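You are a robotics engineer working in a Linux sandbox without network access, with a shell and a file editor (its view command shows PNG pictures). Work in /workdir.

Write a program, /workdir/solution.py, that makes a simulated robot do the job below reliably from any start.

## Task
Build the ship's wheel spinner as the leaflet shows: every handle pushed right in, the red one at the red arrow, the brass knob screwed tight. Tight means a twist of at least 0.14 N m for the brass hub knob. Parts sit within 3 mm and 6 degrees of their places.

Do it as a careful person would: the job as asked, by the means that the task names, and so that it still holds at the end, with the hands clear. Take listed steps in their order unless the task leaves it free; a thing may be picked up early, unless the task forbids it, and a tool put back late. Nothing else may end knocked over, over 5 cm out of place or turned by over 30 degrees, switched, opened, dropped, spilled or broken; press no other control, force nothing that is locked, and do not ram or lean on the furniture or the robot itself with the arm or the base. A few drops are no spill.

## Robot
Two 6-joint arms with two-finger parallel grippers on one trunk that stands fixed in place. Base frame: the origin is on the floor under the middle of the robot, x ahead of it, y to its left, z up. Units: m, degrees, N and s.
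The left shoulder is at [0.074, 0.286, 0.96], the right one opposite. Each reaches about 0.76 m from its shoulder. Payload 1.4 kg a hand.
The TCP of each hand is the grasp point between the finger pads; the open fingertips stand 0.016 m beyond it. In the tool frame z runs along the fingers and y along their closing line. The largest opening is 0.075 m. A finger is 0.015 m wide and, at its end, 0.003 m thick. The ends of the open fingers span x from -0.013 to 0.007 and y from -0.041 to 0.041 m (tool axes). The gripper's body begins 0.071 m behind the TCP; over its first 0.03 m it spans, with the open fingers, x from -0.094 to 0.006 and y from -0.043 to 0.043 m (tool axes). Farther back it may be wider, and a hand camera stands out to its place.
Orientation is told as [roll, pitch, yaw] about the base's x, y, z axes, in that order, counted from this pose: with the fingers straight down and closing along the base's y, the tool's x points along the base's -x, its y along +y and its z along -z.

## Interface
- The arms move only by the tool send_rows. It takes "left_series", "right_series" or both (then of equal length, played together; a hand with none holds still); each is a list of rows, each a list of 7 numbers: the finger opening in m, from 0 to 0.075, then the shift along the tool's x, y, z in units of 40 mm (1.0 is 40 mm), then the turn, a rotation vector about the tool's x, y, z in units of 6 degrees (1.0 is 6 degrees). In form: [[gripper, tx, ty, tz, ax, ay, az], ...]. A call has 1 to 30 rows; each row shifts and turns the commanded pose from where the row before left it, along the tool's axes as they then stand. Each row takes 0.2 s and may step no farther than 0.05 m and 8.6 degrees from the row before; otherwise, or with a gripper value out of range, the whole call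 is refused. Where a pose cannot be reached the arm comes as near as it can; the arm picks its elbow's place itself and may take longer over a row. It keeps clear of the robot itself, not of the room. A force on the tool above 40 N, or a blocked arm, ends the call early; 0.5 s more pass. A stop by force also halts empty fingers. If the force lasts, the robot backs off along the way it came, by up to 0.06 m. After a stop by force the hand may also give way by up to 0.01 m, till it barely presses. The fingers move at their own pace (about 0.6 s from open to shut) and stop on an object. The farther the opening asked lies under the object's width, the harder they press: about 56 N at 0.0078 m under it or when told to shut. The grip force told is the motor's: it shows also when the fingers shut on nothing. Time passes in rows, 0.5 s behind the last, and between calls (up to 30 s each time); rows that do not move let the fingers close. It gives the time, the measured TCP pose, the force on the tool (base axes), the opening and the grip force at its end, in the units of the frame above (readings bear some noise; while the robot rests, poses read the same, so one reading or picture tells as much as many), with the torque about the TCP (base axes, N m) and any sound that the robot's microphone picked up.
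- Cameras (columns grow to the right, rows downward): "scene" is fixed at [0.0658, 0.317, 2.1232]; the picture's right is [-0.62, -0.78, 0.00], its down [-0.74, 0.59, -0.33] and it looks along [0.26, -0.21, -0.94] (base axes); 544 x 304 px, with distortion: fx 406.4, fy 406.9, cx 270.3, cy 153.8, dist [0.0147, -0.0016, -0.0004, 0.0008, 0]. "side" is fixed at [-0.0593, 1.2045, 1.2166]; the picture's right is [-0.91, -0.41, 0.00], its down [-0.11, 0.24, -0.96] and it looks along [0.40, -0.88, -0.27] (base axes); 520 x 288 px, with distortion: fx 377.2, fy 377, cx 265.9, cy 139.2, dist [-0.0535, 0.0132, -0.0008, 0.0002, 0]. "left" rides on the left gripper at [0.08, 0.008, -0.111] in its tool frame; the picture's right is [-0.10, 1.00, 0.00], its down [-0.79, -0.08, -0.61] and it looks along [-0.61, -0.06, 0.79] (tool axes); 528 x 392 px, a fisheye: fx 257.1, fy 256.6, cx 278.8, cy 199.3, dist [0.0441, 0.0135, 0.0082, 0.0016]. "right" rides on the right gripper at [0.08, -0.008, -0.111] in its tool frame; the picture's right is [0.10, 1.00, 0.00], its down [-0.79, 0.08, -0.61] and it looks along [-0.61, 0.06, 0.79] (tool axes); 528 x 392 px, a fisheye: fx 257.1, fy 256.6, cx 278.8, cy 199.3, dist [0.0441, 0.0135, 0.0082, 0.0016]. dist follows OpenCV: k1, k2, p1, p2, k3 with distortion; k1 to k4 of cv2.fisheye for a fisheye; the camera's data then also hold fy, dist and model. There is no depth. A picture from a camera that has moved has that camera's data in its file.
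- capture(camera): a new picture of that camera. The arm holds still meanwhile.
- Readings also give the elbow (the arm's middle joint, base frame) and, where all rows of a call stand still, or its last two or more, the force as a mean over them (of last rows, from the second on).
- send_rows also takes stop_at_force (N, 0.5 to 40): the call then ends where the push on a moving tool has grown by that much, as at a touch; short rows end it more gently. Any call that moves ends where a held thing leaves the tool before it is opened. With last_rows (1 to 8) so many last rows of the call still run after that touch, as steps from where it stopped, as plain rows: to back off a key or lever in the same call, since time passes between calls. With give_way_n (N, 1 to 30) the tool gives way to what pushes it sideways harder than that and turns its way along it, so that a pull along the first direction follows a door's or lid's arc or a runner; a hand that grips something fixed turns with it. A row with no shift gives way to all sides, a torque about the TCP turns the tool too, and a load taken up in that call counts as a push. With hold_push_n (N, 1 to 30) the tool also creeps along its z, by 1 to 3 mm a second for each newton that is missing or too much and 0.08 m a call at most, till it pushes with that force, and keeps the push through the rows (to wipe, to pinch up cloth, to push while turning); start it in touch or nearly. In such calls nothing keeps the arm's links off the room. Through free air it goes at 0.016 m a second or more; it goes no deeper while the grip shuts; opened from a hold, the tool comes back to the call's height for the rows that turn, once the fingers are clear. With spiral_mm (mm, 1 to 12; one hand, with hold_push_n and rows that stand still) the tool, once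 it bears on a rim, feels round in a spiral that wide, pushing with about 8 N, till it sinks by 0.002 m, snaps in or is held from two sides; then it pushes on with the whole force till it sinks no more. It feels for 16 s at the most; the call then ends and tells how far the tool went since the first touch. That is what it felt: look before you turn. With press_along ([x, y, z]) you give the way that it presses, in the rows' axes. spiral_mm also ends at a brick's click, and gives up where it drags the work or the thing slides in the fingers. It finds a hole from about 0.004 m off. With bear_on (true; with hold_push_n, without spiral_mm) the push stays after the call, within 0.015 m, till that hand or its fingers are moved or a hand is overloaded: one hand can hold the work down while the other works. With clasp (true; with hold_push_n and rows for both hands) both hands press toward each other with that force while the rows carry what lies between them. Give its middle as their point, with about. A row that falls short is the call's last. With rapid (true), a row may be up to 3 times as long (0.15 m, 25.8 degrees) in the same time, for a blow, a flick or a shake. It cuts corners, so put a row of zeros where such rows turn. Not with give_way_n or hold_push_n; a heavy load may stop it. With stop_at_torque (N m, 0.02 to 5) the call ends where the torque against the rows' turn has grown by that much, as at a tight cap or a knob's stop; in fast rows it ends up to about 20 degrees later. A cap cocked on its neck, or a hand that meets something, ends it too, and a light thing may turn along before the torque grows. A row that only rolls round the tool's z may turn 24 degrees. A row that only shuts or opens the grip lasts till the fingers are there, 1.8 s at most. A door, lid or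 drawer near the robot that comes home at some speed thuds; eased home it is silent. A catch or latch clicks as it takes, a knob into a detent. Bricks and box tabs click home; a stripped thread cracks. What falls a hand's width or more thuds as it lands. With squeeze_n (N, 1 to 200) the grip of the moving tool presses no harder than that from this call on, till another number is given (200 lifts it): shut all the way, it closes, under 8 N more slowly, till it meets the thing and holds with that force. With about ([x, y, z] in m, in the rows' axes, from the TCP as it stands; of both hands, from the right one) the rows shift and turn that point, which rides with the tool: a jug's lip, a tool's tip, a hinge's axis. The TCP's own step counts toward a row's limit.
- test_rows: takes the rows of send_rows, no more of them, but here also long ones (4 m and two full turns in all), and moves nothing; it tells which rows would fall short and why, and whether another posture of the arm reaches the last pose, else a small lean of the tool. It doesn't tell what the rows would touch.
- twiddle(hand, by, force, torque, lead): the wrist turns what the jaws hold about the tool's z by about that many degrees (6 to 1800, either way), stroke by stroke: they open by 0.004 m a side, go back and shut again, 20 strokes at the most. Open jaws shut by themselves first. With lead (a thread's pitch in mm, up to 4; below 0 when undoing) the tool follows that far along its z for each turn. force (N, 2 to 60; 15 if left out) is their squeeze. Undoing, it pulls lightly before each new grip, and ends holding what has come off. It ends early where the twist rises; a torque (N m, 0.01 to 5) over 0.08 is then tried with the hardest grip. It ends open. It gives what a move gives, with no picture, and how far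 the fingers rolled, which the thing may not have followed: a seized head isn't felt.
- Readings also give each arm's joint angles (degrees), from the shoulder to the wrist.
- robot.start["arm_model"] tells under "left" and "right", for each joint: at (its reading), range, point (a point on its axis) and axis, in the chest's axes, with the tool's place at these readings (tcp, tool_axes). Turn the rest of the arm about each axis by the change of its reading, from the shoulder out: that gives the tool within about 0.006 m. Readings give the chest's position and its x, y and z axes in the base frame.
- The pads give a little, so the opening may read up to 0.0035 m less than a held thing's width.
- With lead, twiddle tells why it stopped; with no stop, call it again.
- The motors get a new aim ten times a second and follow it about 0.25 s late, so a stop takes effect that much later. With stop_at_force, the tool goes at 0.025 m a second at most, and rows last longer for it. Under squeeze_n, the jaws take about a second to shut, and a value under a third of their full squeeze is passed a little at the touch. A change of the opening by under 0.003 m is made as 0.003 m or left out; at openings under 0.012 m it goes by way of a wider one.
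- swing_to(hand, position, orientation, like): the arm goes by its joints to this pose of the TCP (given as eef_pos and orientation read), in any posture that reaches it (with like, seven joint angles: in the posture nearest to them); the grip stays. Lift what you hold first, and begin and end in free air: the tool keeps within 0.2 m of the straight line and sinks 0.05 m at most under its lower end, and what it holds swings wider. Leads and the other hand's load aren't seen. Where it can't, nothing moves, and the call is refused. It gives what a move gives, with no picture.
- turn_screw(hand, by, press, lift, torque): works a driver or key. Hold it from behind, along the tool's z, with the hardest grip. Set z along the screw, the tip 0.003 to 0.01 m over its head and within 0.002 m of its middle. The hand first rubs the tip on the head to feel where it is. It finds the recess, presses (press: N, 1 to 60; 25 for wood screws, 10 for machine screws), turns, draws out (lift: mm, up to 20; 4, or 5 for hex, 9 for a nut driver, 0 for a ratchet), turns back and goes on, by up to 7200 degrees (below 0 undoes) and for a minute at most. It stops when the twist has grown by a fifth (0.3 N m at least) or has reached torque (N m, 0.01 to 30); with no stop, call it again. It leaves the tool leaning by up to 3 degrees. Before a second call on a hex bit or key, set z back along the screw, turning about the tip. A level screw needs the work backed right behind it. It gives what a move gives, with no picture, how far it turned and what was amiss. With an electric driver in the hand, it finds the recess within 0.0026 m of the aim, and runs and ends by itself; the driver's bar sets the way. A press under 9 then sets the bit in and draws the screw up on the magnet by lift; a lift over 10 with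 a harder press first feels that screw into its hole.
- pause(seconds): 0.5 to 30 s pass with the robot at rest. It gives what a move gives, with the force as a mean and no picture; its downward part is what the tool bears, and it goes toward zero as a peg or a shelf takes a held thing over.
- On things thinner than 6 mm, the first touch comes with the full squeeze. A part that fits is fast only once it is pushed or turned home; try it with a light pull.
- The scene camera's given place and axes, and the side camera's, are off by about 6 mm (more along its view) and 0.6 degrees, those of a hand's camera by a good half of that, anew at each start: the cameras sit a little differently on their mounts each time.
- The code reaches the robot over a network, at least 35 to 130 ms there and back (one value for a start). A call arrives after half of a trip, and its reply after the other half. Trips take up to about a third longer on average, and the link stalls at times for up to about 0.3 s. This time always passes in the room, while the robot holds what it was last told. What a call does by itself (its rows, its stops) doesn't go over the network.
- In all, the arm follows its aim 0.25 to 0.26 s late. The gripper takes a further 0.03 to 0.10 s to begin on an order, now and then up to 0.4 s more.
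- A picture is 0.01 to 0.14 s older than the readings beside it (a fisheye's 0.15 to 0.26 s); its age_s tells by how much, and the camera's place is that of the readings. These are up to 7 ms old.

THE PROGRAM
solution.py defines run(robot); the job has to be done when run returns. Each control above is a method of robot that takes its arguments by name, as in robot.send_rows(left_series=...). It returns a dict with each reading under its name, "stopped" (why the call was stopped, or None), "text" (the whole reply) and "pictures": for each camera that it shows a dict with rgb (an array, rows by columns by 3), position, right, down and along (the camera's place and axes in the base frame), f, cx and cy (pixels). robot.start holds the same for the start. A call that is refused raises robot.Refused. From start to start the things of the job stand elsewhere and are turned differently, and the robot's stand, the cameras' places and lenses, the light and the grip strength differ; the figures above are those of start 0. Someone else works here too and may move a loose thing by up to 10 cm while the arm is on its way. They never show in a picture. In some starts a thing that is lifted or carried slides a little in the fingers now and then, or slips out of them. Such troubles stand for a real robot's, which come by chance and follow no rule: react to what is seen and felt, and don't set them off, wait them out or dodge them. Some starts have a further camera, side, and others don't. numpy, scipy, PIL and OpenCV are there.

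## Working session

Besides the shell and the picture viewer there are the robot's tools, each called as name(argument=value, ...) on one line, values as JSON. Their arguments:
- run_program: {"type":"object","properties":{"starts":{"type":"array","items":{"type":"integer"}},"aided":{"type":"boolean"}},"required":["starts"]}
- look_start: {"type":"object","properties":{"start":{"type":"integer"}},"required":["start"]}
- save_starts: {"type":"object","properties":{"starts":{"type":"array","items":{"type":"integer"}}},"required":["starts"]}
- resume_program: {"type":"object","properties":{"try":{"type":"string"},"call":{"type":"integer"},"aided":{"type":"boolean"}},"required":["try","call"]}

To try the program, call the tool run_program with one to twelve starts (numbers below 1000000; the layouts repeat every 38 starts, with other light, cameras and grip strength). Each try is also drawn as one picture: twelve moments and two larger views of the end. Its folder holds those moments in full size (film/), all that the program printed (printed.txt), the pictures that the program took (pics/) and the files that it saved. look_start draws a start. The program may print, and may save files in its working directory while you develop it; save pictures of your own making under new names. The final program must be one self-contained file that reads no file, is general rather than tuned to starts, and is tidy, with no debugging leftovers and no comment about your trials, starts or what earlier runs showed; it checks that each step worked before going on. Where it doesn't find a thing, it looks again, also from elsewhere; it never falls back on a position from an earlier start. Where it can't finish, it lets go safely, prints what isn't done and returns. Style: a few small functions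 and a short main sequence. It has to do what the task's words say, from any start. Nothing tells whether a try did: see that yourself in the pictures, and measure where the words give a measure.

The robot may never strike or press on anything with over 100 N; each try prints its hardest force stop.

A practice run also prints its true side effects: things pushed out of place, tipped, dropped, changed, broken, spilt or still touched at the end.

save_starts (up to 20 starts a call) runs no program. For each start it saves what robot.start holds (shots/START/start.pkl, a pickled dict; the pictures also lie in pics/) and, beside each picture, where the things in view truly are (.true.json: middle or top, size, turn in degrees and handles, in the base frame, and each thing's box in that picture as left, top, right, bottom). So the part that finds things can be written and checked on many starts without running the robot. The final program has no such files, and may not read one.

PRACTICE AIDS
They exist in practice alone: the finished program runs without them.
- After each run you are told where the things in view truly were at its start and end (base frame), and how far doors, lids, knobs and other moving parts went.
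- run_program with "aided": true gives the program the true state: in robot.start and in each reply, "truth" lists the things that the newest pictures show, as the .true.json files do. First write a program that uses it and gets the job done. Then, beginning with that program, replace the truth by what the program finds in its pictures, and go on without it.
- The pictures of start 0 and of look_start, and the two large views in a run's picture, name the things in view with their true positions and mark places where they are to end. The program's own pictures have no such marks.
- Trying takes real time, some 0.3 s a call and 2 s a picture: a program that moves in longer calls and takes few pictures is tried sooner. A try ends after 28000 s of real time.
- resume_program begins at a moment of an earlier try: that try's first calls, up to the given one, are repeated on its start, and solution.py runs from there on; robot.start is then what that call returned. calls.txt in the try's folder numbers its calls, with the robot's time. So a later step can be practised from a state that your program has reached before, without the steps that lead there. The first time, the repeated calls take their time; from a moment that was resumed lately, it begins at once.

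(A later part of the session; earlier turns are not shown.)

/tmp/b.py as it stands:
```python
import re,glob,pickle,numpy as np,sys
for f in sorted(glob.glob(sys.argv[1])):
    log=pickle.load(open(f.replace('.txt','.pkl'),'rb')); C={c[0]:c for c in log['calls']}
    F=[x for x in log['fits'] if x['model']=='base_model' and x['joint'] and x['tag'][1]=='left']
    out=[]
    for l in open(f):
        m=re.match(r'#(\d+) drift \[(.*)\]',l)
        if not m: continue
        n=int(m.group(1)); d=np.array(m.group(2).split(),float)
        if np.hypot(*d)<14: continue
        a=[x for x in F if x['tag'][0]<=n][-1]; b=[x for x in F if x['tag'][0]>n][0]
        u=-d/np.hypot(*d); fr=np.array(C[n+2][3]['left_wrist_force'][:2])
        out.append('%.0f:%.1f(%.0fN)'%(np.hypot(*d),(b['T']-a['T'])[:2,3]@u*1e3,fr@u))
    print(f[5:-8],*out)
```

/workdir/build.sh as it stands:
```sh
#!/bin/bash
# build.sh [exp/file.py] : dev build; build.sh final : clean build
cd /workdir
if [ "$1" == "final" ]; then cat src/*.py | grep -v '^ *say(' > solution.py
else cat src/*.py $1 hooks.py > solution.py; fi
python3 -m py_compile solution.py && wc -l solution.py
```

run_program(starts=[158,82,120,15,2,72])

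```text
start 158: the program ran to its end; ended at 1269 s after 886 calls; force stops 0; side effects: none; picture: runs/041_start158/film.png
truly, at the start (base frame, m): numbered spinner base middle [0.546, 0.034, 0.797], turned -179.0 degrees; ship wheel middle [0.49, 0.29, 0.78], turned -3.0 degrees; wheel handle middle [0.417, -0.186, 0.788], turned 177.0 degrees; wheel handle middle [0.427, -0.311, 0.788], turned 177.0 degrees; wheel handle middle [0.474, -0.182, 0.788], turned 177.0 degrees; red wheel handle middle [0.485, -0.306, 0.788], turned 177.0 degrees; wheel handle middle [0.532, -0.177, 0.788], turned 177.0 degrees; wheel handle middle [0.543, -0.301, 0.788], turned 177.0 degrees; brass hub knob middle [0.587, -0.191, 0.781], turned 95.0 degrees; handle board middle [0.502, -0.243, 0.773], turned -85.0 degrees
truly, at the end (base frame, m): numbered spinner base middle [0.546, 0.051, 0.797], turned 170.0 degrees; ship wheel middle [0.546, 0.051, 0.811], turned -83.0 degrees; wheel handle middle [0.627, 0.111, 0.81], turned -65.0 degrees; wheel handle middle [0.453, 0.092, 0.81], turned 52.0 degrees; wheel handle middle [0.638, 0.01, 0.81], turned -128.0 degrees; red wheel handle middle [0.557, -0.051, 0.81], turned 17.0 degrees; wheel handle middle [0.535, 0.151, 0.81], turned -8.0 degrees; wheel handle middle [0.465, -0.01, 0.81], turned 109.0 degrees; brass hub knob middle [0.546, 0.051, 0.836], turned 164.0 degrees; handle board middle [0.501, -0.243, 0.773], turned -85.0 degrees; wheel board middle [0.5, 0.382, 0.771], turned -89.0 degrees; striped menu card middle [0.727, -0.404, 0.799], turned -121.0 degrees
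calls 886 cpu 163 robot time 1269.3

start 82: the program ran to its end; ended at 1364 s after 900 calls; force stops 0; side effects: none; picture: runs/041_start82/film.png
truly, at the start (base frame, m): numbered spinner base middle [0.546, 0.034, 0.797], turned -179.0 degrees; ship wheel middle [0.49, 0.29, 0.78], turned -3.0 degrees; wheel handle middle [0.417, -0.186, 0.788], turned 177.0 degrees; wheel handle middle [0.427, -0.311, 0.788], turned 177.0 degrees; wheel handle middle [0.474, -0.182, 0.788], turned 177.0 degrees; red wheel handle middle [0.485, -0.306, 0.788], turned 177.0 degrees; wheel handle middle [0.532, -0.177, 0.788], turned 177.0 degrees; wheel handle middle [0.543, -0.301, 0.788], turned 177.0 degrees; brass hub knob middle [0.587, -0.191, 0.781], turned 95.0 degrees; side plate middle [0.48, -0.69, 0.77], turned -90.0 degrees; handle board middle [0.502, -0.243, 0.773], turned -85.0 degrees
truly, at the end (base frame, m): numbered spinner base middle [0.545, 0.05, 0.797], turned 170.0 degrees; ship wheel middle [0.545, 0.05, 0.811], turned -84.0 degrees; wheel handle middle [0.627, 0.108, 0.81], turned -68.0 degrees; wheel handle middle [0.452, 0.092, 0.81], turned 51.0 degrees; wheel handle middle [0.637, 0.008, 0.81], turned -128.0 degrees; red wheel handle middle [0.555, -0.052, 0.81], turned 18.0 degrees; wheel handle middle [0.535, 0.15, 0.81], turned -8.0 degrees; wheel handle middle [0.463, -0.01, 0.81], turned 113.0 degrees; brass hub knob middle [0.545, 0.05, 0.836], turned 164.0 degrees; handle board middle [0.501, -0.243, 0.773], turned -85.0 degrees; wheel board middle [0.5, 0.382, 0.771], turned -89.0 degrees; striped menu card middle [0.727, -0.404, 0.799], turned -121.0 degrees
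Trying again, because a handle is not right in.
calls 900 cpu 148 robot time 1364.0

start 120: the program ran to its end; ended at 1172 s after 749 calls; force stops 0; side effects: none; picture: runs/041_start120/film.png
truly, at the start (base frame, m): numbered spinner base middle [0.546, 0.034, 0.797], turned -179.0 degrees; ship wheel middle [0.49, 0.29, 0.78], turned -3.0 degrees; wheel handle middle [0.417, -0.186, 0.788], turned 177.0 degrees; wheel handle middle [0.427, -0.311, 0.788], turned 177.0 degrees; wheel handle middle [0.474, -0.182, 0.788], turned 177.0 degrees; red wheel handle middle [0.485, -0.306, 0.788], turned 177.0 degrees; wheel handle middle [0.532, -0.177, 0.788], turned 177.0 degrees; wheel handle middle [0.543, -0.301, 0.788], turned 177.0 degrees; brass hub knob middle [0.587, -0.191, 0.781], turned 95.0 degrees; handle board middle [0.502, -0.243, 0.773], turned -85.0 degrees
truly, at the end (base frame, m): numbered spinner base middle [0.541, 0.048, 0.797], turned 172.0 degrees; ship wheel middle [0.541, 0.047, 0.811], turned -82.0 degrees; wheel handle middle [0.621, 0.11, 0.81], turned -64.0 degrees; wheel handle middle [0.447, 0.085, 0.81], turned 56.0 degrees; wheel handle middle [0.635, 0.01, 0.81], turned -123.0 degrees; red wheel handle middle [0.555, -0.053, 0.81], turned 176.0 degrees; wheel handle middle [0.527, 0.148, 0.81], turned -3.0 degrees; wheel handle middle [0.462, -0.015, 0.81], turned 116.0 degrees; brass hub knob middle [0.541, 0.048, 0.836], turned 167.0 degrees; handle board middle [0.502, -0.243, 0.773], turned -85.0 degrees; wheel board middle [0.5, 0.382, 0.771], turned -89.0 degrees
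calls 749 cpu 116 robot time 1171.9

start 15: the program ran to its end; ended at 1159 s after 838 calls; force stops 0; side effects: none; picture: runs/041_start15/film.png
truly, at the start (base frame, m): numbered spinner base middle [0.513, 0.004, 0.797], turned -81.0 degrees; ship wheel middle [0.433, 0.298, 0.78], turned 25.0 degrees; wheel handle middle [0.418, -0.245, 0.788], turned 172.0 degrees; wheel handle middle [0.417, -0.37, 0.788], turned 172.0 degrees; wheel handle middle [0.476, -0.245, 0.788], turned 172.0 degrees; red wheel handle middle [0.475, -0.37, 0.788], turned 172.0 degrees; wheel handle middle [0.534, -0.245, 0.788], turned 172.0 degrees; wheel handle middle [0.533, -0.37, 0.788], turned 172.0 degrees; brass hub knob middle [0.586, -0.279, 0.781], turned -90.0 degrees; handle board middle [0.498, -0.308, 0.773], turned -90.0 degrees
truly, at the end (base frame, m): numbered spinner base middle [0.521, 0.02, 0.797], turned -84.0 degrees; ship wheel middle [0.521, 0.02, 0.811], turned -85.0 degrees; wheel handle middle [0.604, 0.079, 0.81], turned -66.0 degrees; wheel handle middle [0.429, 0.063, 0.81], turned -104.0 degrees; wheel handle middle [0.614, -0.022, 0.81], turned -127.0 degrees; red wheel handle middle [0.531, -0.081, 0.81], turned 173.0 degrees; wheel handle middle [0.511, 0.121, 0.81], turned -6.0 degrees; wheel handle middle [0.439, -0.039, 0.81], turned 111.0 degrees; brass hub knob middle [0.521, 0.02, 0.836], turned -6.0 degrees; handle board middle [0.498, -0.308, 0.773], turned -90.0 degrees; wheel board middle [0.5, 0.362, 0.771], turned -92.0 degrees; striped menu card middle [0.727, -0.404, 0.799], turned -121.0 degrees
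calls 838 cpu 129 robot time 1158.6

start 2: the program ran to its end; ended at 1116 s after 734 calls; force stops 0; side effects: none; picture: runs/041_start2/film.png
truly, at the start (base frame, m): numbered spinner base middle [0.474, 0.085, 0.797], turned -113.0 degrees; ship wheel middle [0.468, 0.477, 0.78], turned -25.0 degrees; wheel handle middle [0.433, -0.186, 0.788], turned 171.0 degrees; wheel handle middle [0.431, -0.311, 0.788], turned 171.0 degrees; wheel handle middle [0.491, -0.187, 0.788], turned 171.0 degrees; red wheel handle middle [0.489, -0.312, 0.788], turned 171.0 degrees; wheel handle middle [0.549, -0.188, 0.788], turned 171.0 degrees; wheel handle middle [0.547, -0.313, 0.788], turned 171.0 degrees; brass hub knob middle [0.6, -0.222, 0.781], turned -91.0 degrees; side plate middle [0.48, -0.64, 0.77], turned -90.0 degrees; handle board middle [0.512, -0.251, 0.773], turned -91.0 degrees
truly, at the end (base frame, m): numbered spinner base middle [0.484, 0.097, 0.797], turned -124.0 degrees; ship wheel middle [0.484, 0.097, 0.811], turned -83.0 degrees; wheel handle middle [0.566, 0.159, 0.81], turned 139.0 degrees; wheel handle middle [0.39, 0.136, 0.81], turned -99.0 degrees; wheel handle middle [0.577, 0.057, 0.81], turned -128.0 degrees; red wheel handle middle [0.495, -0.004, 0.81], turned 172.0 degrees; wheel handle middle [0.471, 0.198, 0.81], turned -160.0 degrees; wheel handle middle [0.403, 0.037, 0.81], turned 114.0 degrees; brass hub knob middle [0.484, 0.097, 0.836], turned -8.0 degrees; handle board middle [0.512, -0.251, 0.773], turned -91.0 degrees; wheel board middle [0.495, 0.427, 0.771], turned -91.0 degrees; side plate middle [0.48, -0.64, 0.77], turned -90.0 degrees; striped menu card middle [0.727, -0.354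, 0.799], turned -121.0 degrees
Trying again, because a handle is not right in.
Trying again, because a handle is not right in.
Trying again, because a handle is not right in.
calls 734 cpu 101 robot time 1116.4

start 72: the program ran to its end; ended at 891 s after 636 calls; force stops 0; side effects: none; picture: runs/041_start72/film.png
truly, at the start (base frame, m): numbered spinner base middle [0.519, 0.057, 0.797], turned -99.0 degrees; ship wheel middle [0.444, 0.421, 0.78], turned -63.0 degrees; wheel handle middle [0.417, -0.179, 0.788], turned 178.0 degrees; wheel handle middle [0.431, -0.304, 0.788], turned 178.0 degrees; wheel handle middle [0.475, -0.173, 0.788], turned 178.0 degrees; red wheel handle middle [0.489, -0.298, 0.788], turned 178.0 degrees; wheel handle middle [0.533, -0.167, 0.788], turned 178.0 degrees; wheel handle middle [0.546, -0.291, 0.788], turned 178.0 degrees; brass hub knob middle [0.588, -0.194, 0.781], turned -84.0 degrees; side plate middle [0.48, -0.64, 0.77], turned -90.0 degrees; handle board middle [0.504, -0.234, 0.773], turned -84.0 degrees
truly, at the end (base frame, m): numbered spinner base middle [0.524, 0.06, 0.797], turned -99.0 degrees; ship wheel middle [0.524, 0.06, 0.811], turned -82.0 degrees; wheel handle middle [0.604, 0.123, 0.81], turned -63.0 degrees; wheel handle middle [0.43, 0.098, 0.81], turned 56.0 degrees; wheel handle middle [0.617, 0.022, 0.81], turned -124.0 degrees; red wheel handle middle [0.537, -0.04, 0.81], turned 18.0 degrees; wheel handle middle [0.51, 0.16, 0.81], turned -2.0 degrees; wheel handle middle [0.444, -0.002, 0.81], turned 115.0 degrees; brass hub knob middle [0.524, 0.06, 0.836], turned 13.0 degrees; wheel board middle [0.487, 0.394, 0.771], turned -91.0 degrees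; handle board middle [0.504, -0.234, 0.773], turned -84.0 degrees; side plate middle [0.48, -0.64, 0.77], turned -90.0 degrees; striped menu card middle [0.727, -0.354, 0.799], turned -121.0 degrees
calls 636 cpu 76 robot time 890.8
```

```bash
cd /workdir; for d in runs/041_*; do echo "${d:5}: $(grep -E 'pushed|depth|FAILED|drift' $d/log.txt | awk '/pushed/{printf "p%s:%s/%s ", $3,$4,$5} /depth/{printf "D%s ", $4} /FAILED/{printf "F "} /drift/{gsub(/\[/,"",$0); gsub(/\]/,"",$0); printf "| (%d,%d) ", $3, $4}')"; done; python3 /tmp/b.py 'runs/041_*/log.txt'; ./build.sh final && python3 /tmp/unused.py
```

```text
041_start120: | (-9,10) | (-11,7) p8:15.2/0.4 D15.4 | (-11,9) p8:15.0/1.2 D15.5 | (-10,8) p8:15.3/-0.6 D14.9 | (-11,11) p8:15.7/2.2 D15.5 | (-12,9) p8:14.8/-0.3 D15.0 | (-10,10) p8:0.9/0.3 p8:-0.9/-3.3 p8:-0.7/-3.4 p8:-1.3/-1.6 p8:15.1/1.3 D15.1 
041_start15: | (-2,2) | (-3,0) p8:1.3/-1.7 p8:14.9/-0.8 D15.5 | (-2,2) p8:15.4/-1.1 D15.7 | (-3,1) p8:0.8/-2.6 p8:1.4/-2.1 p8:-0.4/-3.2 p8:15.9/-0.8 D15.2 | (-1,5) p8:13.5/-1.1 D15.1 | (0,6) p8:-1.1/-5.0 p8:0.6/-2.0 p8:-0.3/-2.1 p8:0.2/-3.4 p8:12.4/-2.3 p10:13.9/-5.2 D15.3 | (6,12) p8:14.9/1.3 D15.4 
041_start158: | (-6,9) | (-8,7) p8:-1.1/-3.7 p8:-1.2/-4.1 p8:15.3/0.7 D15.4 | (-7,8) p8:14.8/0.2 D15.3 | (-7,8) p8:0.4/-1.4 p8:14.9/-1.7 D15.0 | (-7,9) p8:0.1/-3.8 p8:0.1/-2.1 p8:-0.1/-3.5 p8:15.4/-0.2 D15.3 | (-4,12) p8:-0.7/-3.9 p8:0.3/-0.8 p8:15.4/0.3 D15.2 | (-5,11) p8:-1.3/-3.6 p8:14.8/1.2 D15.1 
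041_start2: | (14,4) p8:16.3/0.0 D15.7 | (15,9) p8:16.1/-2.3 D15.7 | (16,14) p8:14.4/-1.7 D15.3 | (16,16) p8:14.4/-1.5 D13.9 F | (14,5) D10.6 D16.0 | (16,17) p8:14.0/-1.0 D15.3 | (16,17) p8:1.4/-2.3 p8:9.2/-2.4 p10:10.6/-5.1 D11.9 F | (16,11) D11.9 F | (16,11) D7.9 D15.7 
041_start72: | (2,-1) p8:15.4/-0.2 D15.5 | (2,0) p8:14.7/0.4 D15.5 | (2,0) p8:15.5/-0.6 D15.6 | (4,0) p8:15.2/-1.3 D15.5 | (5,2) p8:15.8/-0.1 D15.3 | (6,3) p8:15.2/-0.2 D15.4 
041_start82: | (-9,6) | (-11,5) p8:-0.9/-2.5 p8:-0.8/-3.4 p8:-1.0/-0.7 p8:14.0/-1.3 D14.4 F | (-6,10) D12.1 D15.3 | (-4,12) p8:15.4/1.4 D15.6 | (-4,12) p8:-0.2/-3.8 p8:-0.6/-3.9 p8:15.4/-0.3 D15.3 | (-4,12) p8:15.7/-0.1 D15.4 | (-5,13) p8:16.0/-0.6 D15.2 | (-5,13) p8:-1.5/-0.8 p8:14.7/2.0 D15.0 
041_start120 14:1.1(-8N) 15:0.9(-7N) 16:1.3(-9N) 15:1.8(4N) 15:1.4(-9N)
041_start15
041_start158
041_start2 15:6.6(6N) 18:9.3(5N) 22:14.1(3N) 23:15.7(2N) 16:3.6(1N) 24:16.1(1N) 24:14.1(2N) 20:5.3(-7N) 20:6.8(-7N)
041_start72
041_start82 14:1.2(-6N)
1486 solution.py
unused global run
unused arg fingers_model view
unused arg fingers_model T
unused arg draw_base eye
unused arg draw_board eye
undefined []
long []
```

run_program(starts=[209,210,211,213,214,215,217,218,219,220,221,222])

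```text
start 209: the program ran to its end; ended at 954 s after 618 calls; force stops 0; side effects: none; picture: runs/042_start209/film.png
truly, at the start (base frame, m): numbered spinner base middle [0.433, 0.148, 0.797], turned -92.0 degrees; ship wheel middle [0.423, 0.51, 0.78], turned 167.0 degrees; wheel handle middle [0.367, -0.118, 0.788], turned 176.0 degrees; wheel handle middle [0.375, -0.243, 0.788], turned 176.0 degrees; wheel handle middle [0.425, -0.114, 0.788], turned 176.0 degrees; red wheel handle middle [0.433, -0.239, 0.788], turned 176.0 degrees; wheel handle middle [0.482, -0.11, 0.788], turned 176.0 degrees; wheel handle middle [0.491, -0.235, 0.788], turned 176.0 degrees; brass hub knob middle [0.556, -0.12, 0.781], turned -157.0 degrees; side plate middle [0.43, -0.59, 0.77], turned -90.0 degrees; handle board middle [0.451, -0.176, 0.773], turned -86.0 degrees
truly, at the end (base frame, m): numbered spinner base middle [0.441, 0.16, 0.797], turned -98.0 degrees; ship wheel middle [0.441, 0.16, 0.811], turned -65.0 degrees; wheel handle middle [0.498, 0.244, 0.81], turned -45.0 degrees; wheel handle middle [0.34, 0.167, 0.81], turned 75.0 degrees; wheel handle middle [0.542, 0.153, 0.81], turned -105.0 degrees; red wheel handle middle [0.485, 0.069, 0.81], turned -165.0 degrees; wheel handle middle [0.397, 0.251, 0.81], turned 15.0 degrees; wheel handle middle [0.384, 0.077, 0.81], turned 133.0 degrees; brass hub knob middle [0.441, 0.16, 0.836], turned -56.0 degrees; handle board middle [0.449, -0.176, 0.773], turned -86.0 degrees; wheel board middle [0.447, 0.482, 0.771], turned -91.0 degrees; side plate middle [0.43, -0.59, 0.77], turned -90.0 degrees; striped menu card middle [0.677, -0.304, 0.799], turned -121.0 degrees;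 wrapped lifebuoy biscuit middle [0.694, -0.437, 0.831], turned -119.0 degrees; wrapped lifebuoy biscuit middle [0.695, -0.436, 0.813], turned -122.0 degrees; wrapped sailboat biscuit middle [0.695, -0.437, 0.795], turned -123.0 degrees

start 210: the program ran to its end; ended at 913 s after 630 calls; force stops 0; side effects: none; picture: runs/042_start210/film.png
truly, at the start (base frame, m): numbered spinner base middle [0.467, 0.203, 0.797], turned 105.0 degrees; ship wheel middle [0.418, 0.477, 0.78], turned 60.0 degrees; wheel handle middle [0.38, -0.057, 0.788], turned 174.0 degrees; wheel handle middle [0.384, -0.182, 0.788], turned 174.0 degrees; wheel handle middle [0.438, -0.056, 0.788], turned 174.0 degrees; red wheel handle middle [0.442, -0.18, 0.788], turned 174.0 degrees; wheel handle middle [0.496, -0.054, 0.788], turned 174.0 degrees; wheel handle middle [0.5, -0.179, 0.788], turned 174.0 degrees; brass hub knob middle [0.575, -0.055, 0.781], turned -34.0 degrees; handle board middle [0.462, -0.118, 0.773], turned -88.0 degrees; spinner leaflet middle [0.72, 0.18, 0.893], turned -90.0 degrees; striped menu card middle [0.677, -0.254, 0.799], turned -121.0 degrees
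truly, at the end (base frame, m): numbered spinner base middle [0.474, 0.214, 0.797], turned 89.0 degrees; ship wheel middle [0.474, 0.214, 0.811], turned -68.0 degrees; wheel handle middle [0.536, 0.294, 0.81], turned -49.0 degrees; wheel handle middle [0.373, 0.228, 0.81], turned 71.0 degrees; wheel handle middle [0.574, 0.199, 0.81], turned -111.0 degrees; red wheel handle middle [0.511, 0.12, 0.81], turned -172.0 degrees; wheel handle middle [0.435, 0.307, 0.81], turned 12.0 degrees; wheel handle middle [0.412, 0.134, 0.81], turned 130.0 degrees; brass hub knob middle [0.474, 0.214, 0.836], turned 53.0 degrees; handle board middle [0.462, -0.118, 0.773], turned -88.0 degrees; wheel board middle [0.462, 0.515, 0.771], turned -90.0 degrees; side plate middle [0.43, -0.54, 0.77], turned -90.0 degrees; striped menu card middle [0.677, -0.254, 0.799], turned -121.0 degrees; wrapped lifebuoy biscuit middle [0.694, -0.387, 0.831], turned -119.0 degrees; wrapped lifebuoy biscuit middle [0.695, -0.386, 0.813], turned -122.0 degrees; wrapped sailboat biscuit middle [0.695, -0.387, 0.795], turned -123.0 degrees

start 211: the program ran to its end; ended at 937 s after 666 calls; force stops 0; side effects: none; picture: runs/042_start211/film.png
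truly, at the start (base frame, m): numbered spinner base middle [0.413, 0.088, 0.797], turned -106.0 degrees; ship wheel middle [0.377, 0.425, 0.78], turned 178.0 degrees; wheel handle middle [0.315, -0.162, 0.788], turned 173.0 degrees; wheel handle middle [0.317, -0.287, 0.788], turned 173.0 degrees; wheel handle middle [0.373, -0.161, 0.788], turned 173.0 degrees; red wheel handle middle [0.375, -0.286, 0.788], turned 173.0 degrees; wheel handle middle [0.431, -0.16, 0.788], turned 173.0 degrees; wheel handle middle [0.433, -0.285, 0.788], turned 173.0 degrees; brass hub knob middle [0.476, -0.183, 0.781], turned 97.0 degrees; side plate middle [0.38, -0.64, 0.77], turned -90.0 degrees; handle board middle [0.396, -0.224, 0.773], turned -89.0 degrees; spinner leaflet middle [0.67, 0.08, 0.893], turned -90.0 degrees
truly, at the end (base frame, m): numbered spinner base middle [0.417, 0.105, 0.797], turned -111.0 degrees; ship wheel middle [0.417, 0.104, 0.811], turned -71.0 degrees; wheel handle middle [0.484, 0.18, 0.81], turned 149.0 degrees; wheel handle middle [0.317, 0.123, 0.81], turned 62.0 degrees; wheel handle middle [0.516, 0.085, 0.81], turned -113.0 degrees; red wheel handle middle [0.449, 0.008, 0.81], turned 30.0 degrees; wheel handle middle [0.384, 0.2, 0.81], turned -150.0 degrees; wheel handle middle [0.35, 0.028, 0.81], turned 100.0 degrees; brass hub knob middle [0.417, 0.105, 0.836], turned -155.0 degrees; handle board middle [0.396, -0.224, 0.773], turned -89.0 degrees; wheel board middle [0.404, 0.412, 0.771], turned -86.0 degrees; striped menu card middle [0.627, -0.354, 0.799], turned -121.0 degrees; striped menu card middle [0.644, 0.456, 0.802], turned -55.0 degrees; wrapped lifebuoy biscuit middle [0.644, -0.487, 0.831], turned -119.0 degrees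; side plate middle [0.38, -0.64, 0.77], turned -90.0 degrees; wrapped lifebuoy biscuit middle [0.645, -0.486, 0.813], turned -122.0 degrees

start 213: the program ran to its end; ended at 904 s after 586 calls; force stops 0; side effects: none; picture: runs/042_start213/film.png
truly, at the start (base frame, m): numbered spinner base middle [0.44, 0.078, 0.797], turned -4.0 degrees; ship wheel middle [0.452, 0.441, 0.78], turned 56.0 degrees; wheel handle middle [0.373, -0.148, 0.788], turned 170.0 degrees; wheel handle middle [0.367, -0.273, 0.788], turned 170.0 degrees; wheel handle middle [0.431, -0.15, 0.788], turned 170.0 degrees; red wheel handle middle [0.425, -0.275, 0.788], turned 170.0 degrees; wheel handle middle [0.489, -0.153, 0.788], turned 170.0 degrees; wheel handle middle [0.483, -0.278, 0.788], turned 170.0 degrees; brass hub knob middle [0.539, -0.188, 0.781], turned -92.0 degrees; handle board middle [0.45, -0.214, 0.773], turned -92.0 degrees; striped menu card middle [0.677, -0.304, 0.799], turned -121.0 degrees; side plate middle [0.43, -0.59, 0.77], turned -90.0 degrees
truly, at the end (base frame, m): numbered spinner base middle [0.447, 0.089, 0.797], turned -11.0 degrees; ship wheel middle [0.447, 0.089, 0.811], turned -70.0 degrees; wheel handle middle [0.512, 0.166, 0.81], turned -52.0 degrees; wheel handle middle [0.347, 0.106, 0.81], turned 69.0 degrees; wheel handle middle [0.546, 0.071, 0.81], turned -111.0 degrees; red wheel handle middle [0.482, -0.007, 0.81], turned -171.0 degrees; wheel handle middle [0.412, 0.184, 0.81], turned 8.0 degrees; wheel handle middle [0.382, 0.011, 0.81], turned 128.0 degrees; brass hub knob middle [0.447, 0.089, 0.836], turned 1.0 degrees; handle board middle [0.449, -0.214, 0.773], turned -93.0 degrees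; wheel board middle [0.451, 0.441, 0.771], turned -94.0 degrees; side plate middle [0.43, -0.59, 0.77], turned -90.0 degrees; striped menu card middle [0.677, -0.304, 0.799], turned -121.0 degrees; wrapped lifebuoy biscuit middle [0.694, -0.437, 0.831], turned -119.0 degrees; wrapped lifebuoy biscuit middle [0.695, -0.436, 0.813], turned -122.0 degrees; wrapped sailboat biscuit middle [0.695, -0.437, 0.795], turned -123.0 degrees

start 214: the program ran to its end; ended at 954 s after 642 calls; force stops 0; side effects: none; picture: runs/042_start214/film.png
truly, at the start (base frame, m): numbered spinner base middle [0.458, 0.174, 0.797], turned 90.0 degrees; ship wheel middle [0.413, 0.483, 0.78], turned 133.0 degrees; wheel handle middle [0.386, -0.078, 0.788], turned 171.0 degrees; wheel handle middle [0.384, -0.203, 0.788], turned 171.0 degrees; wheel handle middle [0.444, -0.079, 0.788], turned 171.0 degrees; red wheel handle middle [0.442, -0.204, 0.788], turned 171.0 degrees; wheel handle middle [0.502, -0.08, 0.788], turned 171.0 degrees; wheel handle middle [0.499, -0.205, 0.788], turned 171.0 degrees; brass hub knob middle [0.553, -0.115, 0.781], turned -91.0 degrees; side plate middle [0.43, -0.54, 0.77], turned -90.0 degrees; handle board middle [0.465, -0.143, 0.773], turned -91.0 degrees; spinner leaflet middle [0.72, 0.18, 0.893], turned -90.0 degrees
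truly, at the end (base frame, m): numbered spinner base middle [0.464, 0.189, 0.797], turned 87.0 degrees; ship wheel middle [0.463, 0.189, 0.811], turned -69.0 degrees; wheel handle middle [0.527, 0.268, 0.81], turned -50.0 degrees; wheel handle middle [0.363, 0.205, 0.81], turned 69.0 degrees; wheel handle middle [0.564, 0.173, 0.81], turned -110.0 degrees; red wheel handle middle [0.499, 0.094, 0.81], turned 31.0 degrees; wheel handle middle [0.427, 0.283, 0.81], turned 8.0 degrees; wheel handle middle [0.4, 0.11, 0.81], turned 128.0 degrees; brass hub knob middle [0.464, 0.189, 0.836], turned 9.0 degrees; handle board middle [0.464, -0.143, 0.773], turned -91.0 degrees; wheel board middle [0.462, 0.515, 0.771], turned -90.0 degrees; side plate middle [0.43, -0.54, 0.77], turned -90.0 degrees; striped menu card middle [0.677, -0.254, 0.799], turned -121.0 degrees; wrapped lifebuoy biscuit middle [0.694, -0.387, 0.831], turned -119.0 degrees; wrapped lifebuoy biscuit middle [0.695, -0.386, 0.813], turned -122.0 degrees; wrapped sailboat biscuit middle [0.695, -0.387, 0.795], turned -123.0 degrees

start 215: the program ran to its end; ended at 978 s after 661 calls; force stops 0; side effects: none; picture: runs/042_start215/film.png
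truly, at the start (base frame, m): numbered spinner base middle [0.399, 0.057, 0.797], turned 178.0 degrees; ship wheel middle [0.366, 0.318, 0.78], turned -165.0 degrees; wheel handle middle [0.339, -0.243, 0.788], turned 172.0 degrees; wheel handle middle [0.339, -0.368, 0.788], turned 172.0 degrees; wheel handle middle [0.397, -0.242, 0.788], turned 172.0 degrees; red wheel handle middle [0.397, -0.367, 0.788], turned 172.0 degrees; wheel handle middle [0.455, -0.242, 0.788], turned 172.0 degrees; wheel handle middle [0.455, -0.367, 0.788], turned 172.0 degrees; brass hub knob middle [0.517, -0.277, 0.781], turned 150.0 degrees; handle board middle [0.419, -0.306, 0.773], turned -90.0 degrees; striped menu card middle [0.627, -0.404, 0.799], turned -121.0 degrees; spinner leaflet middle [0.67, 0.03, 0.893], turned -90.0 degrees; wheel board middle [0.392, 0.357, 0.771], turned -89.0 degrees; wrapped lifebuoy biscuit middle [0.644, -0.537, 0.831], turned -119.0 degrees; wrapped lifebuoy biscuit middle [0.645, -0.536, 0.813], turned -122.0 degrees; wrapped whale biscuit middle [0.704, -0.435, 0.831], turned -119.0 degrees
truly, at the end (base frame, m): numbered spinner base middle [0.402, 0.072, 0.797], turned 171.0 degrees; ship wheel middle [0.402, 0.073, 0.811], turned -70.0 degrees; wheel handle middle [0.467, 0.15, 0.81], turned 151.0 degrees; wheel handle middle [0.302, 0.092, 0.81], turned -90.0 degrees; wheel handle middle [0.502, 0.055, 0.81], turned -111.0 degrees; red wheel handle middle [0.436, -0.023, 0.81], turned -172.0 degrees; wheel handle middle [0.367, 0.168, 0.81], turned 9.0 degrees; wheel handle middle [0.336, -0.004, 0.81], turned 127.0 degrees; brass hub knob middle [0.402, 0.072, 0.836], turned -107.0 degrees; wheel board middle [0.392, 0.357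, 0.771], turned -89.0 degrees; handle board middle [0.419, -0.306, 0.773], turned -90.0 degrees; striped menu card middle [0.627, -0.404, 0.799], turned -121.0 degrees; striped menu card middle [0.644, 0.406, 0.802], turned -55.0 degrees; wrapped lifebuoy biscuit middle [0.644, -0.537, 0.831], turned -119.0 degrees; wrapped whale biscuit middle [0.669, 0.501, 0.831], turned -53.0 degrees; wrapped lifebuoy biscuit middle [0.666, 0.5, 0.813], turned -55.0 degrees

start 217: the program ran to its end; ended at 1107 s after 750 calls; force stops 0; side effects: none; picture: runs/042_start217/film.png
truly, at the start (base frame, m): numbered spinner base middle [0.521, 0.112, 0.797], turned -88.0 degrees; ship wheel middle [0.467, 0.367, 0.78], turned -113.0 degrees; wheel handle middle [0.427, -0.128, 0.788], turned 174.0 degrees; wheel handle middle [0.432, -0.253, 0.788], turned 174.0 degrees; wheel handle middle [0.485, -0.126, 0.788], turned 174.0 degrees; red wheel handle middle [0.49, -0.251, 0.788], turned 174.0 degrees; wheel handle middle [0.543, -0.124, 0.788], turned 174.0 degrees; wheel handle middle [0.548, -0.249, 0.788], turned 174.0 degrees; brass hub knob middle [0.619, -0.154, 0.781], turned -111.0 degrees; side plate middle [0.48, -0.64, 0.77], turned -90.0 degrees; handle board middle [0.509, -0.188, 0.773], turned -88.0 degrees
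truly, at the end (base frame, m): numbered spinner base middle [0.529, 0.122, 0.797], turned -90.0 degrees; ship wheel middle [0.529, 0.122, 0.811], turned -81.0 degrees; wheel handle middle [0.608, 0.187, 0.81], turned -63.0 degrees; wheel handle middle [0.435, 0.157, 0.81], turned 58.0 degrees; wheel handle middle [0.625, 0.087, 0.81], turned -122.0 degrees; red wheel handle middle [0.546, 0.022, 0.81], turned 177.0 degrees; wheel handle middle [0.513, 0.223, 0.81], turned -5.0 degrees; wheel handle middle [0.451, 0.058, 0.81], turned 117.0 degrees; brass hub knob middle [0.529, 0.122, 0.836], turned -19.0 degrees; wheel board middle [0.501, 0.404, 0.771], turned -86.0 degrees; handle board middle [0.509, -0.188, 0.773], turned -88.0 degrees; side plate middle [0.48, -0.64, 0.77], turned -90.0 degrees; striped menu card middle [0.727, -0.354, 0.799], turned -121.0 degrees
Trying again, because a handle is not right in.

start 218: the program ran to its end; ended at 1031 s after 685 calls; force stops 0; side effects: none; picture: runs/042_start218/film.png
truly, at the start (base frame, m): numbered spinner base middle [0.467, 0.137, 0.797], turned 107.0 degrees; ship wheel middle [0.46, 0.463, 0.78], turned 60.0 degrees; wheel handle middle [0.381, -0.115, 0.788], turned 167.0 degrees; wheel handle middle [0.371, -0.24, 0.788], turned 167.0 degrees; wheel handle middle [0.439, -0.12, 0.788], turned 167.0 degrees; red wheel handle middle [0.429, -0.244, 0.788], turned 167.0 degrees; wheel handle middle [0.497, -0.125, 0.788], turned 167.0 degrees; wheel handle middle [0.486, -0.249, 0.788], turned 167.0 degrees; brass hub knob middle [0.546, -0.162, 0.781], turned -95.0 degrees; side plate middle [0.43, -0.59, 0.77], turned -90.0 degrees; handle board middle [0.456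, -0.185, 0.773], turned -95.0 degrees
truly, at the end (base frame, m): numbered spinner base middle [0.478, 0.15, 0.797], turned 98.0 degrees; ship wheel middle [0.478, 0.15, 0.811], turned -73.0 degrees; wheel handle middle [0.548, 0.224, 0.81], turned 147.0 degrees; wheel handle middle [0.379, 0.172, 0.81], turned 66.0 degrees; wheel handle middle [0.577, 0.127, 0.81], turned 88.0 degrees; red wheel handle middle [0.508, 0.053, 0.81], turned -175.0 degrees; wheel handle middle [0.449, 0.247, 0.81], turned -153.0 degrees; wheel handle middle [0.41, 0.076, 0.81], turned 126.0 degrees; brass hub knob middle [0.478, 0.15, 0.836], turned -11.0 degrees; handle board middle [0.455, -0.185, 0.773], turned -95.0 degrees; wheel board middle [0.46, 0.463, 0.771], turned -90.0 degrees; side plate middle [0.43, -0.59, 0.77], turned -90.0 degrees; striped menu card middle [0.677, -0.304, 0.799], turned -121.0 degrees; wrapped lifebuoy biscuit middle [0.694, -0.437, 0.831], turned -119.0 degrees; wrapped lifebuoy biscuit middle [0.695, -0.436, 0.813], turned -122.0 degrees; wrapped sailboat biscuit middle [0.695, -0.437, 0.795], turned -123.0 degrees
Trying again, because a handle is not right in.
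Trying again, because a handle is not right in.
Trying again, because a handle is not right in.

start 219: the program ran to its end; ended at 1024 s after 661 calls; force stops 0; side effects: none; picture: runs/042_start219/film.png
truly, at the start (base frame, m): numbered spinner base middle [0.428, 0.126, 0.797], turned 2.0 degrees; ship wheel middle [0.394, 0.465, 0.78], turned -127.0 degrees; wheel handle middle [0.364, -0.137, 0.788], turned 174.0 degrees; wheel handle middle [0.368, -0.262, 0.788], turned 174.0 degrees; wheel handle middle [0.422, -0.135, 0.788], turned 174.0 degrees; red wheel handle middle [0.426, -0.26, 0.788], turned 174.0 degrees; wheel handle middle [0.48, -0.133, 0.788], turned 174.0 degrees; wheel handle middle [0.483, -0.258, 0.788], turned 174.0 degrees; brass hub knob middle [0.533, -0.165, 0.781], turned -88.0 degrees; handle board middle [0.446, -0.198, 0.773], turned -88.0 degrees; striped menu card middle [0.677, -0.304, 0.799], turned -121.0 degrees; spinner leaflet middle [0.72, 0.13, 0.893], turned -90.0 degrees; side plate middle [0.43, -0.59, 0.77], turned -90.0 degrees; wheel board middle [0.447, 0.471, 0.771], turned -91.0 degrees
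truly, at the end (base frame, m): numbered spinner base middle [0.437, 0.139, 0.797], turned -7.0 degrees; ship wheel middle [0.437, 0.139, 0.811], turned -71.0 degrees; wheel handle middle [0.504, 0.214, 0.81], turned -55.0 degrees; wheel handle middle [0.338, 0.159, 0.81], turned 65.0 degrees; wheel handle middle [0.537, 0.119, 0.81], turned -114.0 degrees; red wheel handle middle [0.469, 0.043, 0.81], turned -174.0 degrees; wheel handle middle [0.404, 0.235, 0.81], turned 7.0 degrees; wheel handle middle [0.37, 0.063, 0.81], turned 126.0 degrees; brass hub knob middle [0.437, 0.139, 0.836], turned 8.0 degrees; handle board middle [0.444, -0.198, 0.773], turned -88.0 degrees; wheel board middle [0.447, 0.471, 0.771], turned -91.0 degrees; side plate middle [0.43, -0.59, 0.77], turned -90.0 degrees; striped menu card middle [0.677, -0.304, 0.799], turned -121.0 degrees; wrapped lifebuoy biscuit middle [0.694, -0.437, 0.831], turned -119.0 degrees; wrapped lifebuoy biscuit middle [0.695, -0.436, 0.813], turned -122.0 degrees; wrapped sailboat biscuit middle [0.695, -0.437, 0.795], turned -123.0 degrees
Trying again, because a handle is not right in.

start 220: the program ran to its end; ended at 949 s after 642 calls; force stops 0; side effects: none; picture: runs/042_start220/film.png
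truly, at the start (base frame, m): numbered spinner base middle [0.467, 0.125, 0.797], turned -102.0 degrees; ship wheel middle [0.405, 0.495, 0.78], turned 45.0 degrees; wheel handle middle [0.381, -0.125, 0.788], turned 173.0 degrees; wheel handle middle [0.383, -0.25, 0.788], turned 173.0 degrees; wheel handle middle [0.439, -0.124, 0.788], turned 173.0 degrees; red wheel handle middle [0.441, -0.249, 0.788], turned 173.0 degrees; wheel handle middle [0.497, -0.123, 0.788], turned 173.0 degrees; wheel handle middle [0.499, -0.248, 0.788], turned 173.0 degrees; brass hub knob middle [0.549, -0.155, 0.781], turned -89.0 degrees; side plate middle [0.43, -0.59, 0.77], turned -90.0 degrees; handle board middle [0.462, -0.187, 0.773], turned -89.0 degrees
truly, at the end (base frame, m): numbered spinner base middle [0.477, 0.139, 0.797], turned -113.0 degrees; ship wheel middle [0.477, 0.139, 0.811], turned -72.0 degrees; wheel handle middle [0.544, 0.215, 0.81], turned -55.0 degrees; wheel handle middle [0.378, 0.159, 0.81], turned 67.0 degrees; wheel handle middle [0.576, 0.119, 0.81], turned -113.0 degrees; red wheel handle middle [0.509, 0.043, 0.81], turned -173.0 degrees; wheel handle middle [0.444, 0.235, 0.81], turned 8.0 degrees; wheel handle middle [0.41, 0.064, 0.81], turned 126.0 degrees; brass hub knob middle [0.477, 0.139, 0.836], turned 4.0 degrees; handle board middle [0.461, -0.187, 0.773], turned -89.0 degrees; wheel board middle [0.454, 0.467, 0.771], turned -87.0 degrees; side plate middle [0.43, -0.59, 0.77], turned -90.0 degrees; striped menu card middle [0.677, -0.304, 0.799], turned -121.0 degrees; wrapped lifebuoy biscuit middle [0.694, -0.437, 0.831], turned -119.0 degrees; wrapped lifebuoy biscuit middle [0.695, -0.436, 0.813], turned -122.0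 degrees; wrapped sailboat biscuit middle [0.695, -0.437, 0.795], turned -123.0 degrees

start 221: the program ran to its end; ended at 273 s after 188 calls; force stops 0; side effects: wheel knob on the floor; picture: runs/042_start221/film.png
truly, at the start (base frame, m): numbered spinner base middle [0.447, 0.14, 0.797], turned -78.0 degrees; ship wheel middle [0.44, 0.444, 0.78], turned 60.0 degrees; wheel handle middle [0.364, -0.128, 0.788], turned 171.0 degrees; wheel handle middle [0.363, -0.253, 0.788], turned 171.0 degrees; wheel handle middle [0.422, -0.129, 0.788], turned 171.0 degrees; red wheel handle middle [0.421, -0.254, 0.788], turned 171.0 degrees; wheel handle middle [0.48, -0.129, 0.788], turned 171.0 degrees; wheel handle middle [0.479, -0.254, 0.788], turned 171.0 degrees; brass hub knob middle [0.532, -0.163, 0.781], turned -91.0 degrees; handle board middle [0.443, -0.192, 0.773], turned -91.0 degrees; striped menu card middle [0.677, -0.304, 0.799], turned -121.0 degrees
truly, at the end (base frame, m): numbered spinner base middle [0.447, 0.14, 0.797], turned -78.0 degrees; ship wheel middle [0.447, 0.14, 0.811], turned 19.0 degrees; wheel handle middle [0.364, -0.128, 0.788], turned 178.0 degrees; wheel handle middle [0.363, -0.253, 0.788], turned 178.0 degrees; wheel handle middle [0.422, -0.129, 0.788], turned 178.0 degrees; red wheel handle middle [0.421, -0.254, 0.788], turned 178.0 degrees; wheel handle middle [0.48, -0.129, 0.788], turned 178.0 degrees; wheel handle middle [0.479, -0.254, 0.788], turned 178.0 degrees; brass hub knob middle [0.271, -0.579, 0.016], turned -57.0 degrees; handle board middle [0.443, -0.192, 0.773], turned -91.0 degrees; wheel board middle [0.44, 0.444, 0.771], turned -90.0 degrees; side plate middle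 [0.43, -0.59, 0.77], turned -90.0 degrees; striped menu card middle [0.677, -0.304, 0.799], turned -121.0 degrees; wrapped lifebuoy biscuit middle [0.694, -0.437, 0.831], turned -119.0 degrees; wrapped lifebuoy biscuit middle [0.695, -0.436, 0.813], turned -122.0 degrees; wrapped sailboat biscuit middle [0.695, -0.437, 0.795], turned -123.0 degrees
Trying again, because a part slipped out of the fingers.
Trying again, because the knob is not to be seen.
Trying again, because the knob is not to be seen.
Trying again, because the knob is not to be seen.
Trying again, because the left hand does not reach its aim.
Giving up, because the right hand does not reach its aim. Not done: fit knob, find arrow, fit handle, fit handle, fit handle, fit handle, fit handle, fit handle

start 222: the program ran to its end; ended at 950 s after 689 calls; force stops 0; side effects: none; picture: runs/042_start222/film.png
truly, at the start (base frame, m): numbered spinner base middle [0.478, 0.166, 0.797], turned 99.0 degrees; ship wheel middle [0.398, 0.533, 0.78], turned -39.0 degrees; wheel handle middle [0.382, -0.102, 0.788], turned 172.0 degrees; wheel handle middle [0.382, -0.227, 0.788], turned 172.0 degrees; wheel handle middle [0.44, -0.102, 0.788], turned 172.0 degrees; red wheel handle middle [0.44, -0.227, 0.788], turned 172.0 degrees; wheel handle middle [0.498, -0.102, 0.788], turned 172.0 degrees; wheel handle middle [0.498, -0.227, 0.788], turned 172.0 degrees; brass hub knob middle [0.579, -0.128, 0.781], turned 87.0 degrees; side plate middle [0.43, -0.59, 0.77], turned -90.0 degrees; handle board middle [0.462, -0.165, 0.773], turned -90.0 degrees; spinner leaflet middle [0.72, 0.13, 0.893], turned -90.0 degrees; wheel board middle [0.462, 0.465, 0.771], turned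 -90.0 degrees
truly, at the end (base frame, m): numbered spinner base middle [0.487, 0.175, 0.797], turned 94.0 degrees; ship wheel middle [0.487, 0.175, 0.811], turned -74.0 degrees; wheel handle middle [0.556, 0.248, 0.81], turned -54.0 degrees; wheel handle middle [0.388, 0.198, 0.81], turned 66.0 degrees; wheel handle middle [0.585, 0.15, 0.81], turned 86.0 degrees; red wheel handle middle [0.515, 0.077, 0.81], turned -177.0 degrees; wheel handle middle [0.458, 0.272, 0.81], turned 6.0 degrees; wheel handle middle [0.417, 0.102, 0.81], turned 113.0 degrees; brass hub knob middle [0.487, 0.175, 0.836], turned -171.0 degrees; handle board middle [0.462, -0.165, 0.773], turned -90.0 degrees; wheel board middle [0.462, 0.465, 0.771], turned -90.0 degrees; side plate middle [0.43, -0.59, 0.77], turned -90.0 degrees; striped menu card middle [0.677, -0.304, 0.799], turned -121.0 degrees; wrapped lifebuoy biscuit middle [0.694, -0.437, 0.831], turned -119.0 degrees; wrapped lifebuoy biscuit middle [0.695, -0.436, 0.813], turned -122.0 degrees; spinner leaflet middle [0.72, 0.13, 0.893], turned -90.0 degrees
```

View /workdir/runs/042_start221/film.png

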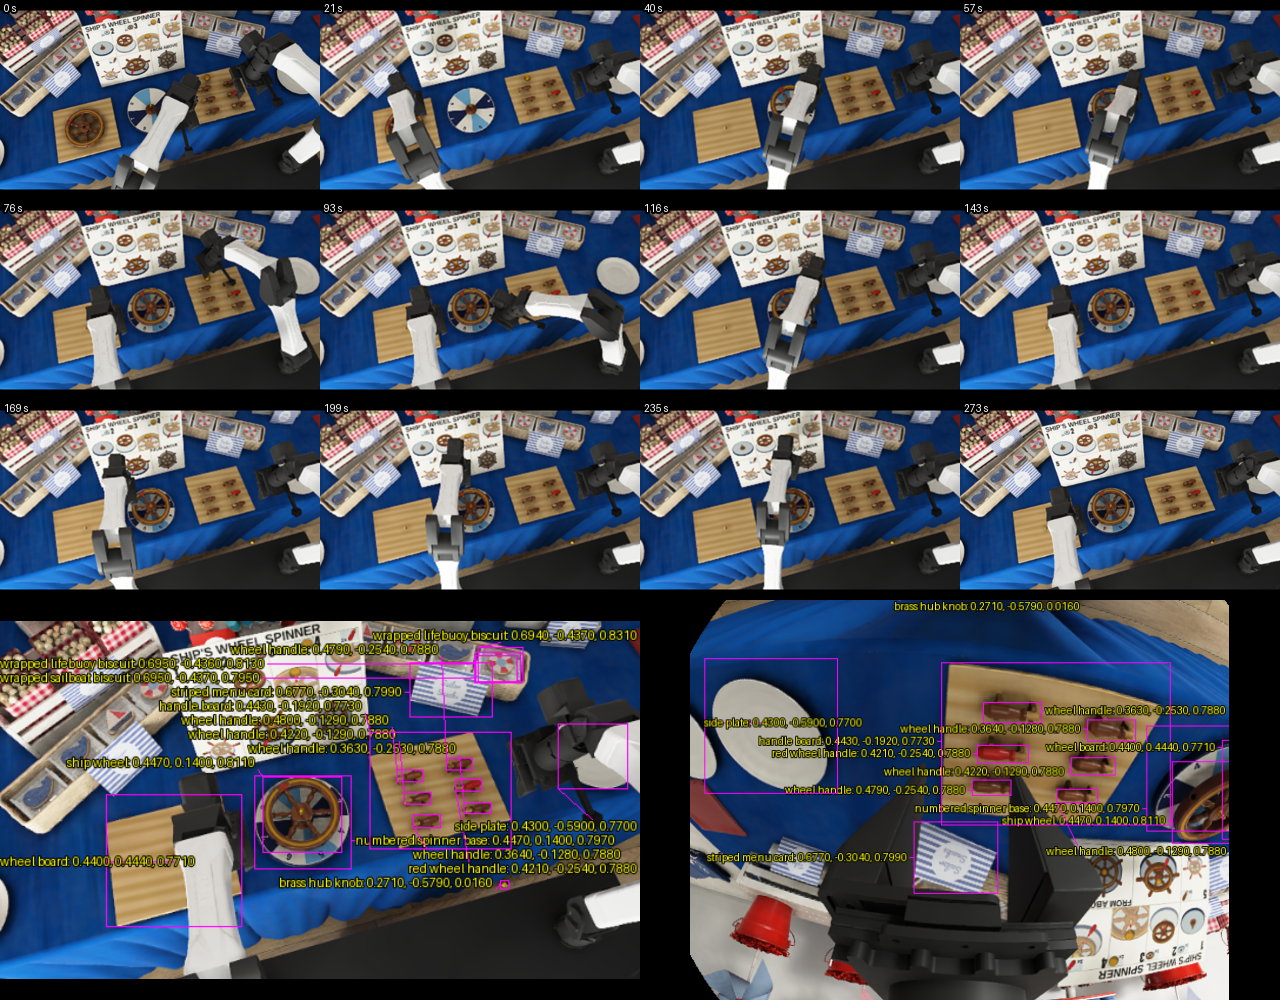

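```bash
cd /workdir && cp solution.py solution_042.py; awk '$1>48 && $1<110 {printf "%s:%s:%s ", $1, $2, substr($4,1,1)} ' runs/042_start221/calls.txt | fold -w 200; echo; ls runs/042_start221/pics | grep png | tr '\n' ' '; ls runs/042_start221/film
```

```text
49:59.5:s 50:60.9:s 51:61.9:p 52:62.0:c 53:63.7:s 54:66.7:s 55:69.4:s 56:70.5:p 57:70.5:c 58:72.3:s 59:73.2:s 60:74.2:p 61:74.3:c 62:75.7:s 63:76.8:p 64:76.8:c 65:78.4:s 66:79.2:s 67:80.5:s 68:81.6:p 
69:81.6:c 70:83.1:s 71:86.5:s 72:87.6:s 73:90.2:s 74:91.5:s 75:92.9:s 76:94.1:s 77:97.8:s 78:101.6:s 79:102.5:s 80:103.6:p 81:103.6:c 82:105.6:s 83:106.7:p 84:106.7:c 85:108.8:s 86:109.6:s 87:110.9:s 
88:112.0:p 89:112.0:c 90:113.9:s 91:116.1:s 92:117.4:s 93:118.8:s 94:121.7:s 95:124.9:s 96:126.0:p 97:126.0:c 98:128.7:s 99:129.7:p 100:129.8:c 101:133.1:s 102:134.1:p 103:134.2:c 104:137.3:s 105:138.
4:p 106:138.6:c 107:143.1:s 108:146.3:s 109:147.3:p 
000_left.png 000_right.png 000_scene.png 000_side.png 003_right.png 008_left.png 012_left.png 017_left.png 020_left.png 028_left.png 033_left.png 038_left.png 045_left.png 048_left.png 052_left.png 055_left.png 061_left.png 068_right.png 072_right.png 076_right.png 082_right.png 097_left.png 100_left.png 106_left.png 116_left.png 119_left.png 123_left.png 126_left.png 131_left.png 135_left.png 138_left.png 143_left.png 146_left.png 150_left.png 153_left.png 157_left.png 162_left.png 165_left.png 168_left.png 172_left.png 176_left.png 180_left.png 184_left.png 187_left.png 191_left.png 198_left.png 209_left.png 212_left.png 00_0s.png
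01_21s.png
02_40s.png
03_57s.png
04_76s.png
05_93s.png
06_116s.png
07_143s.png
08_169s.png
09_199s.png
10_235s.png
11_273s.png
```

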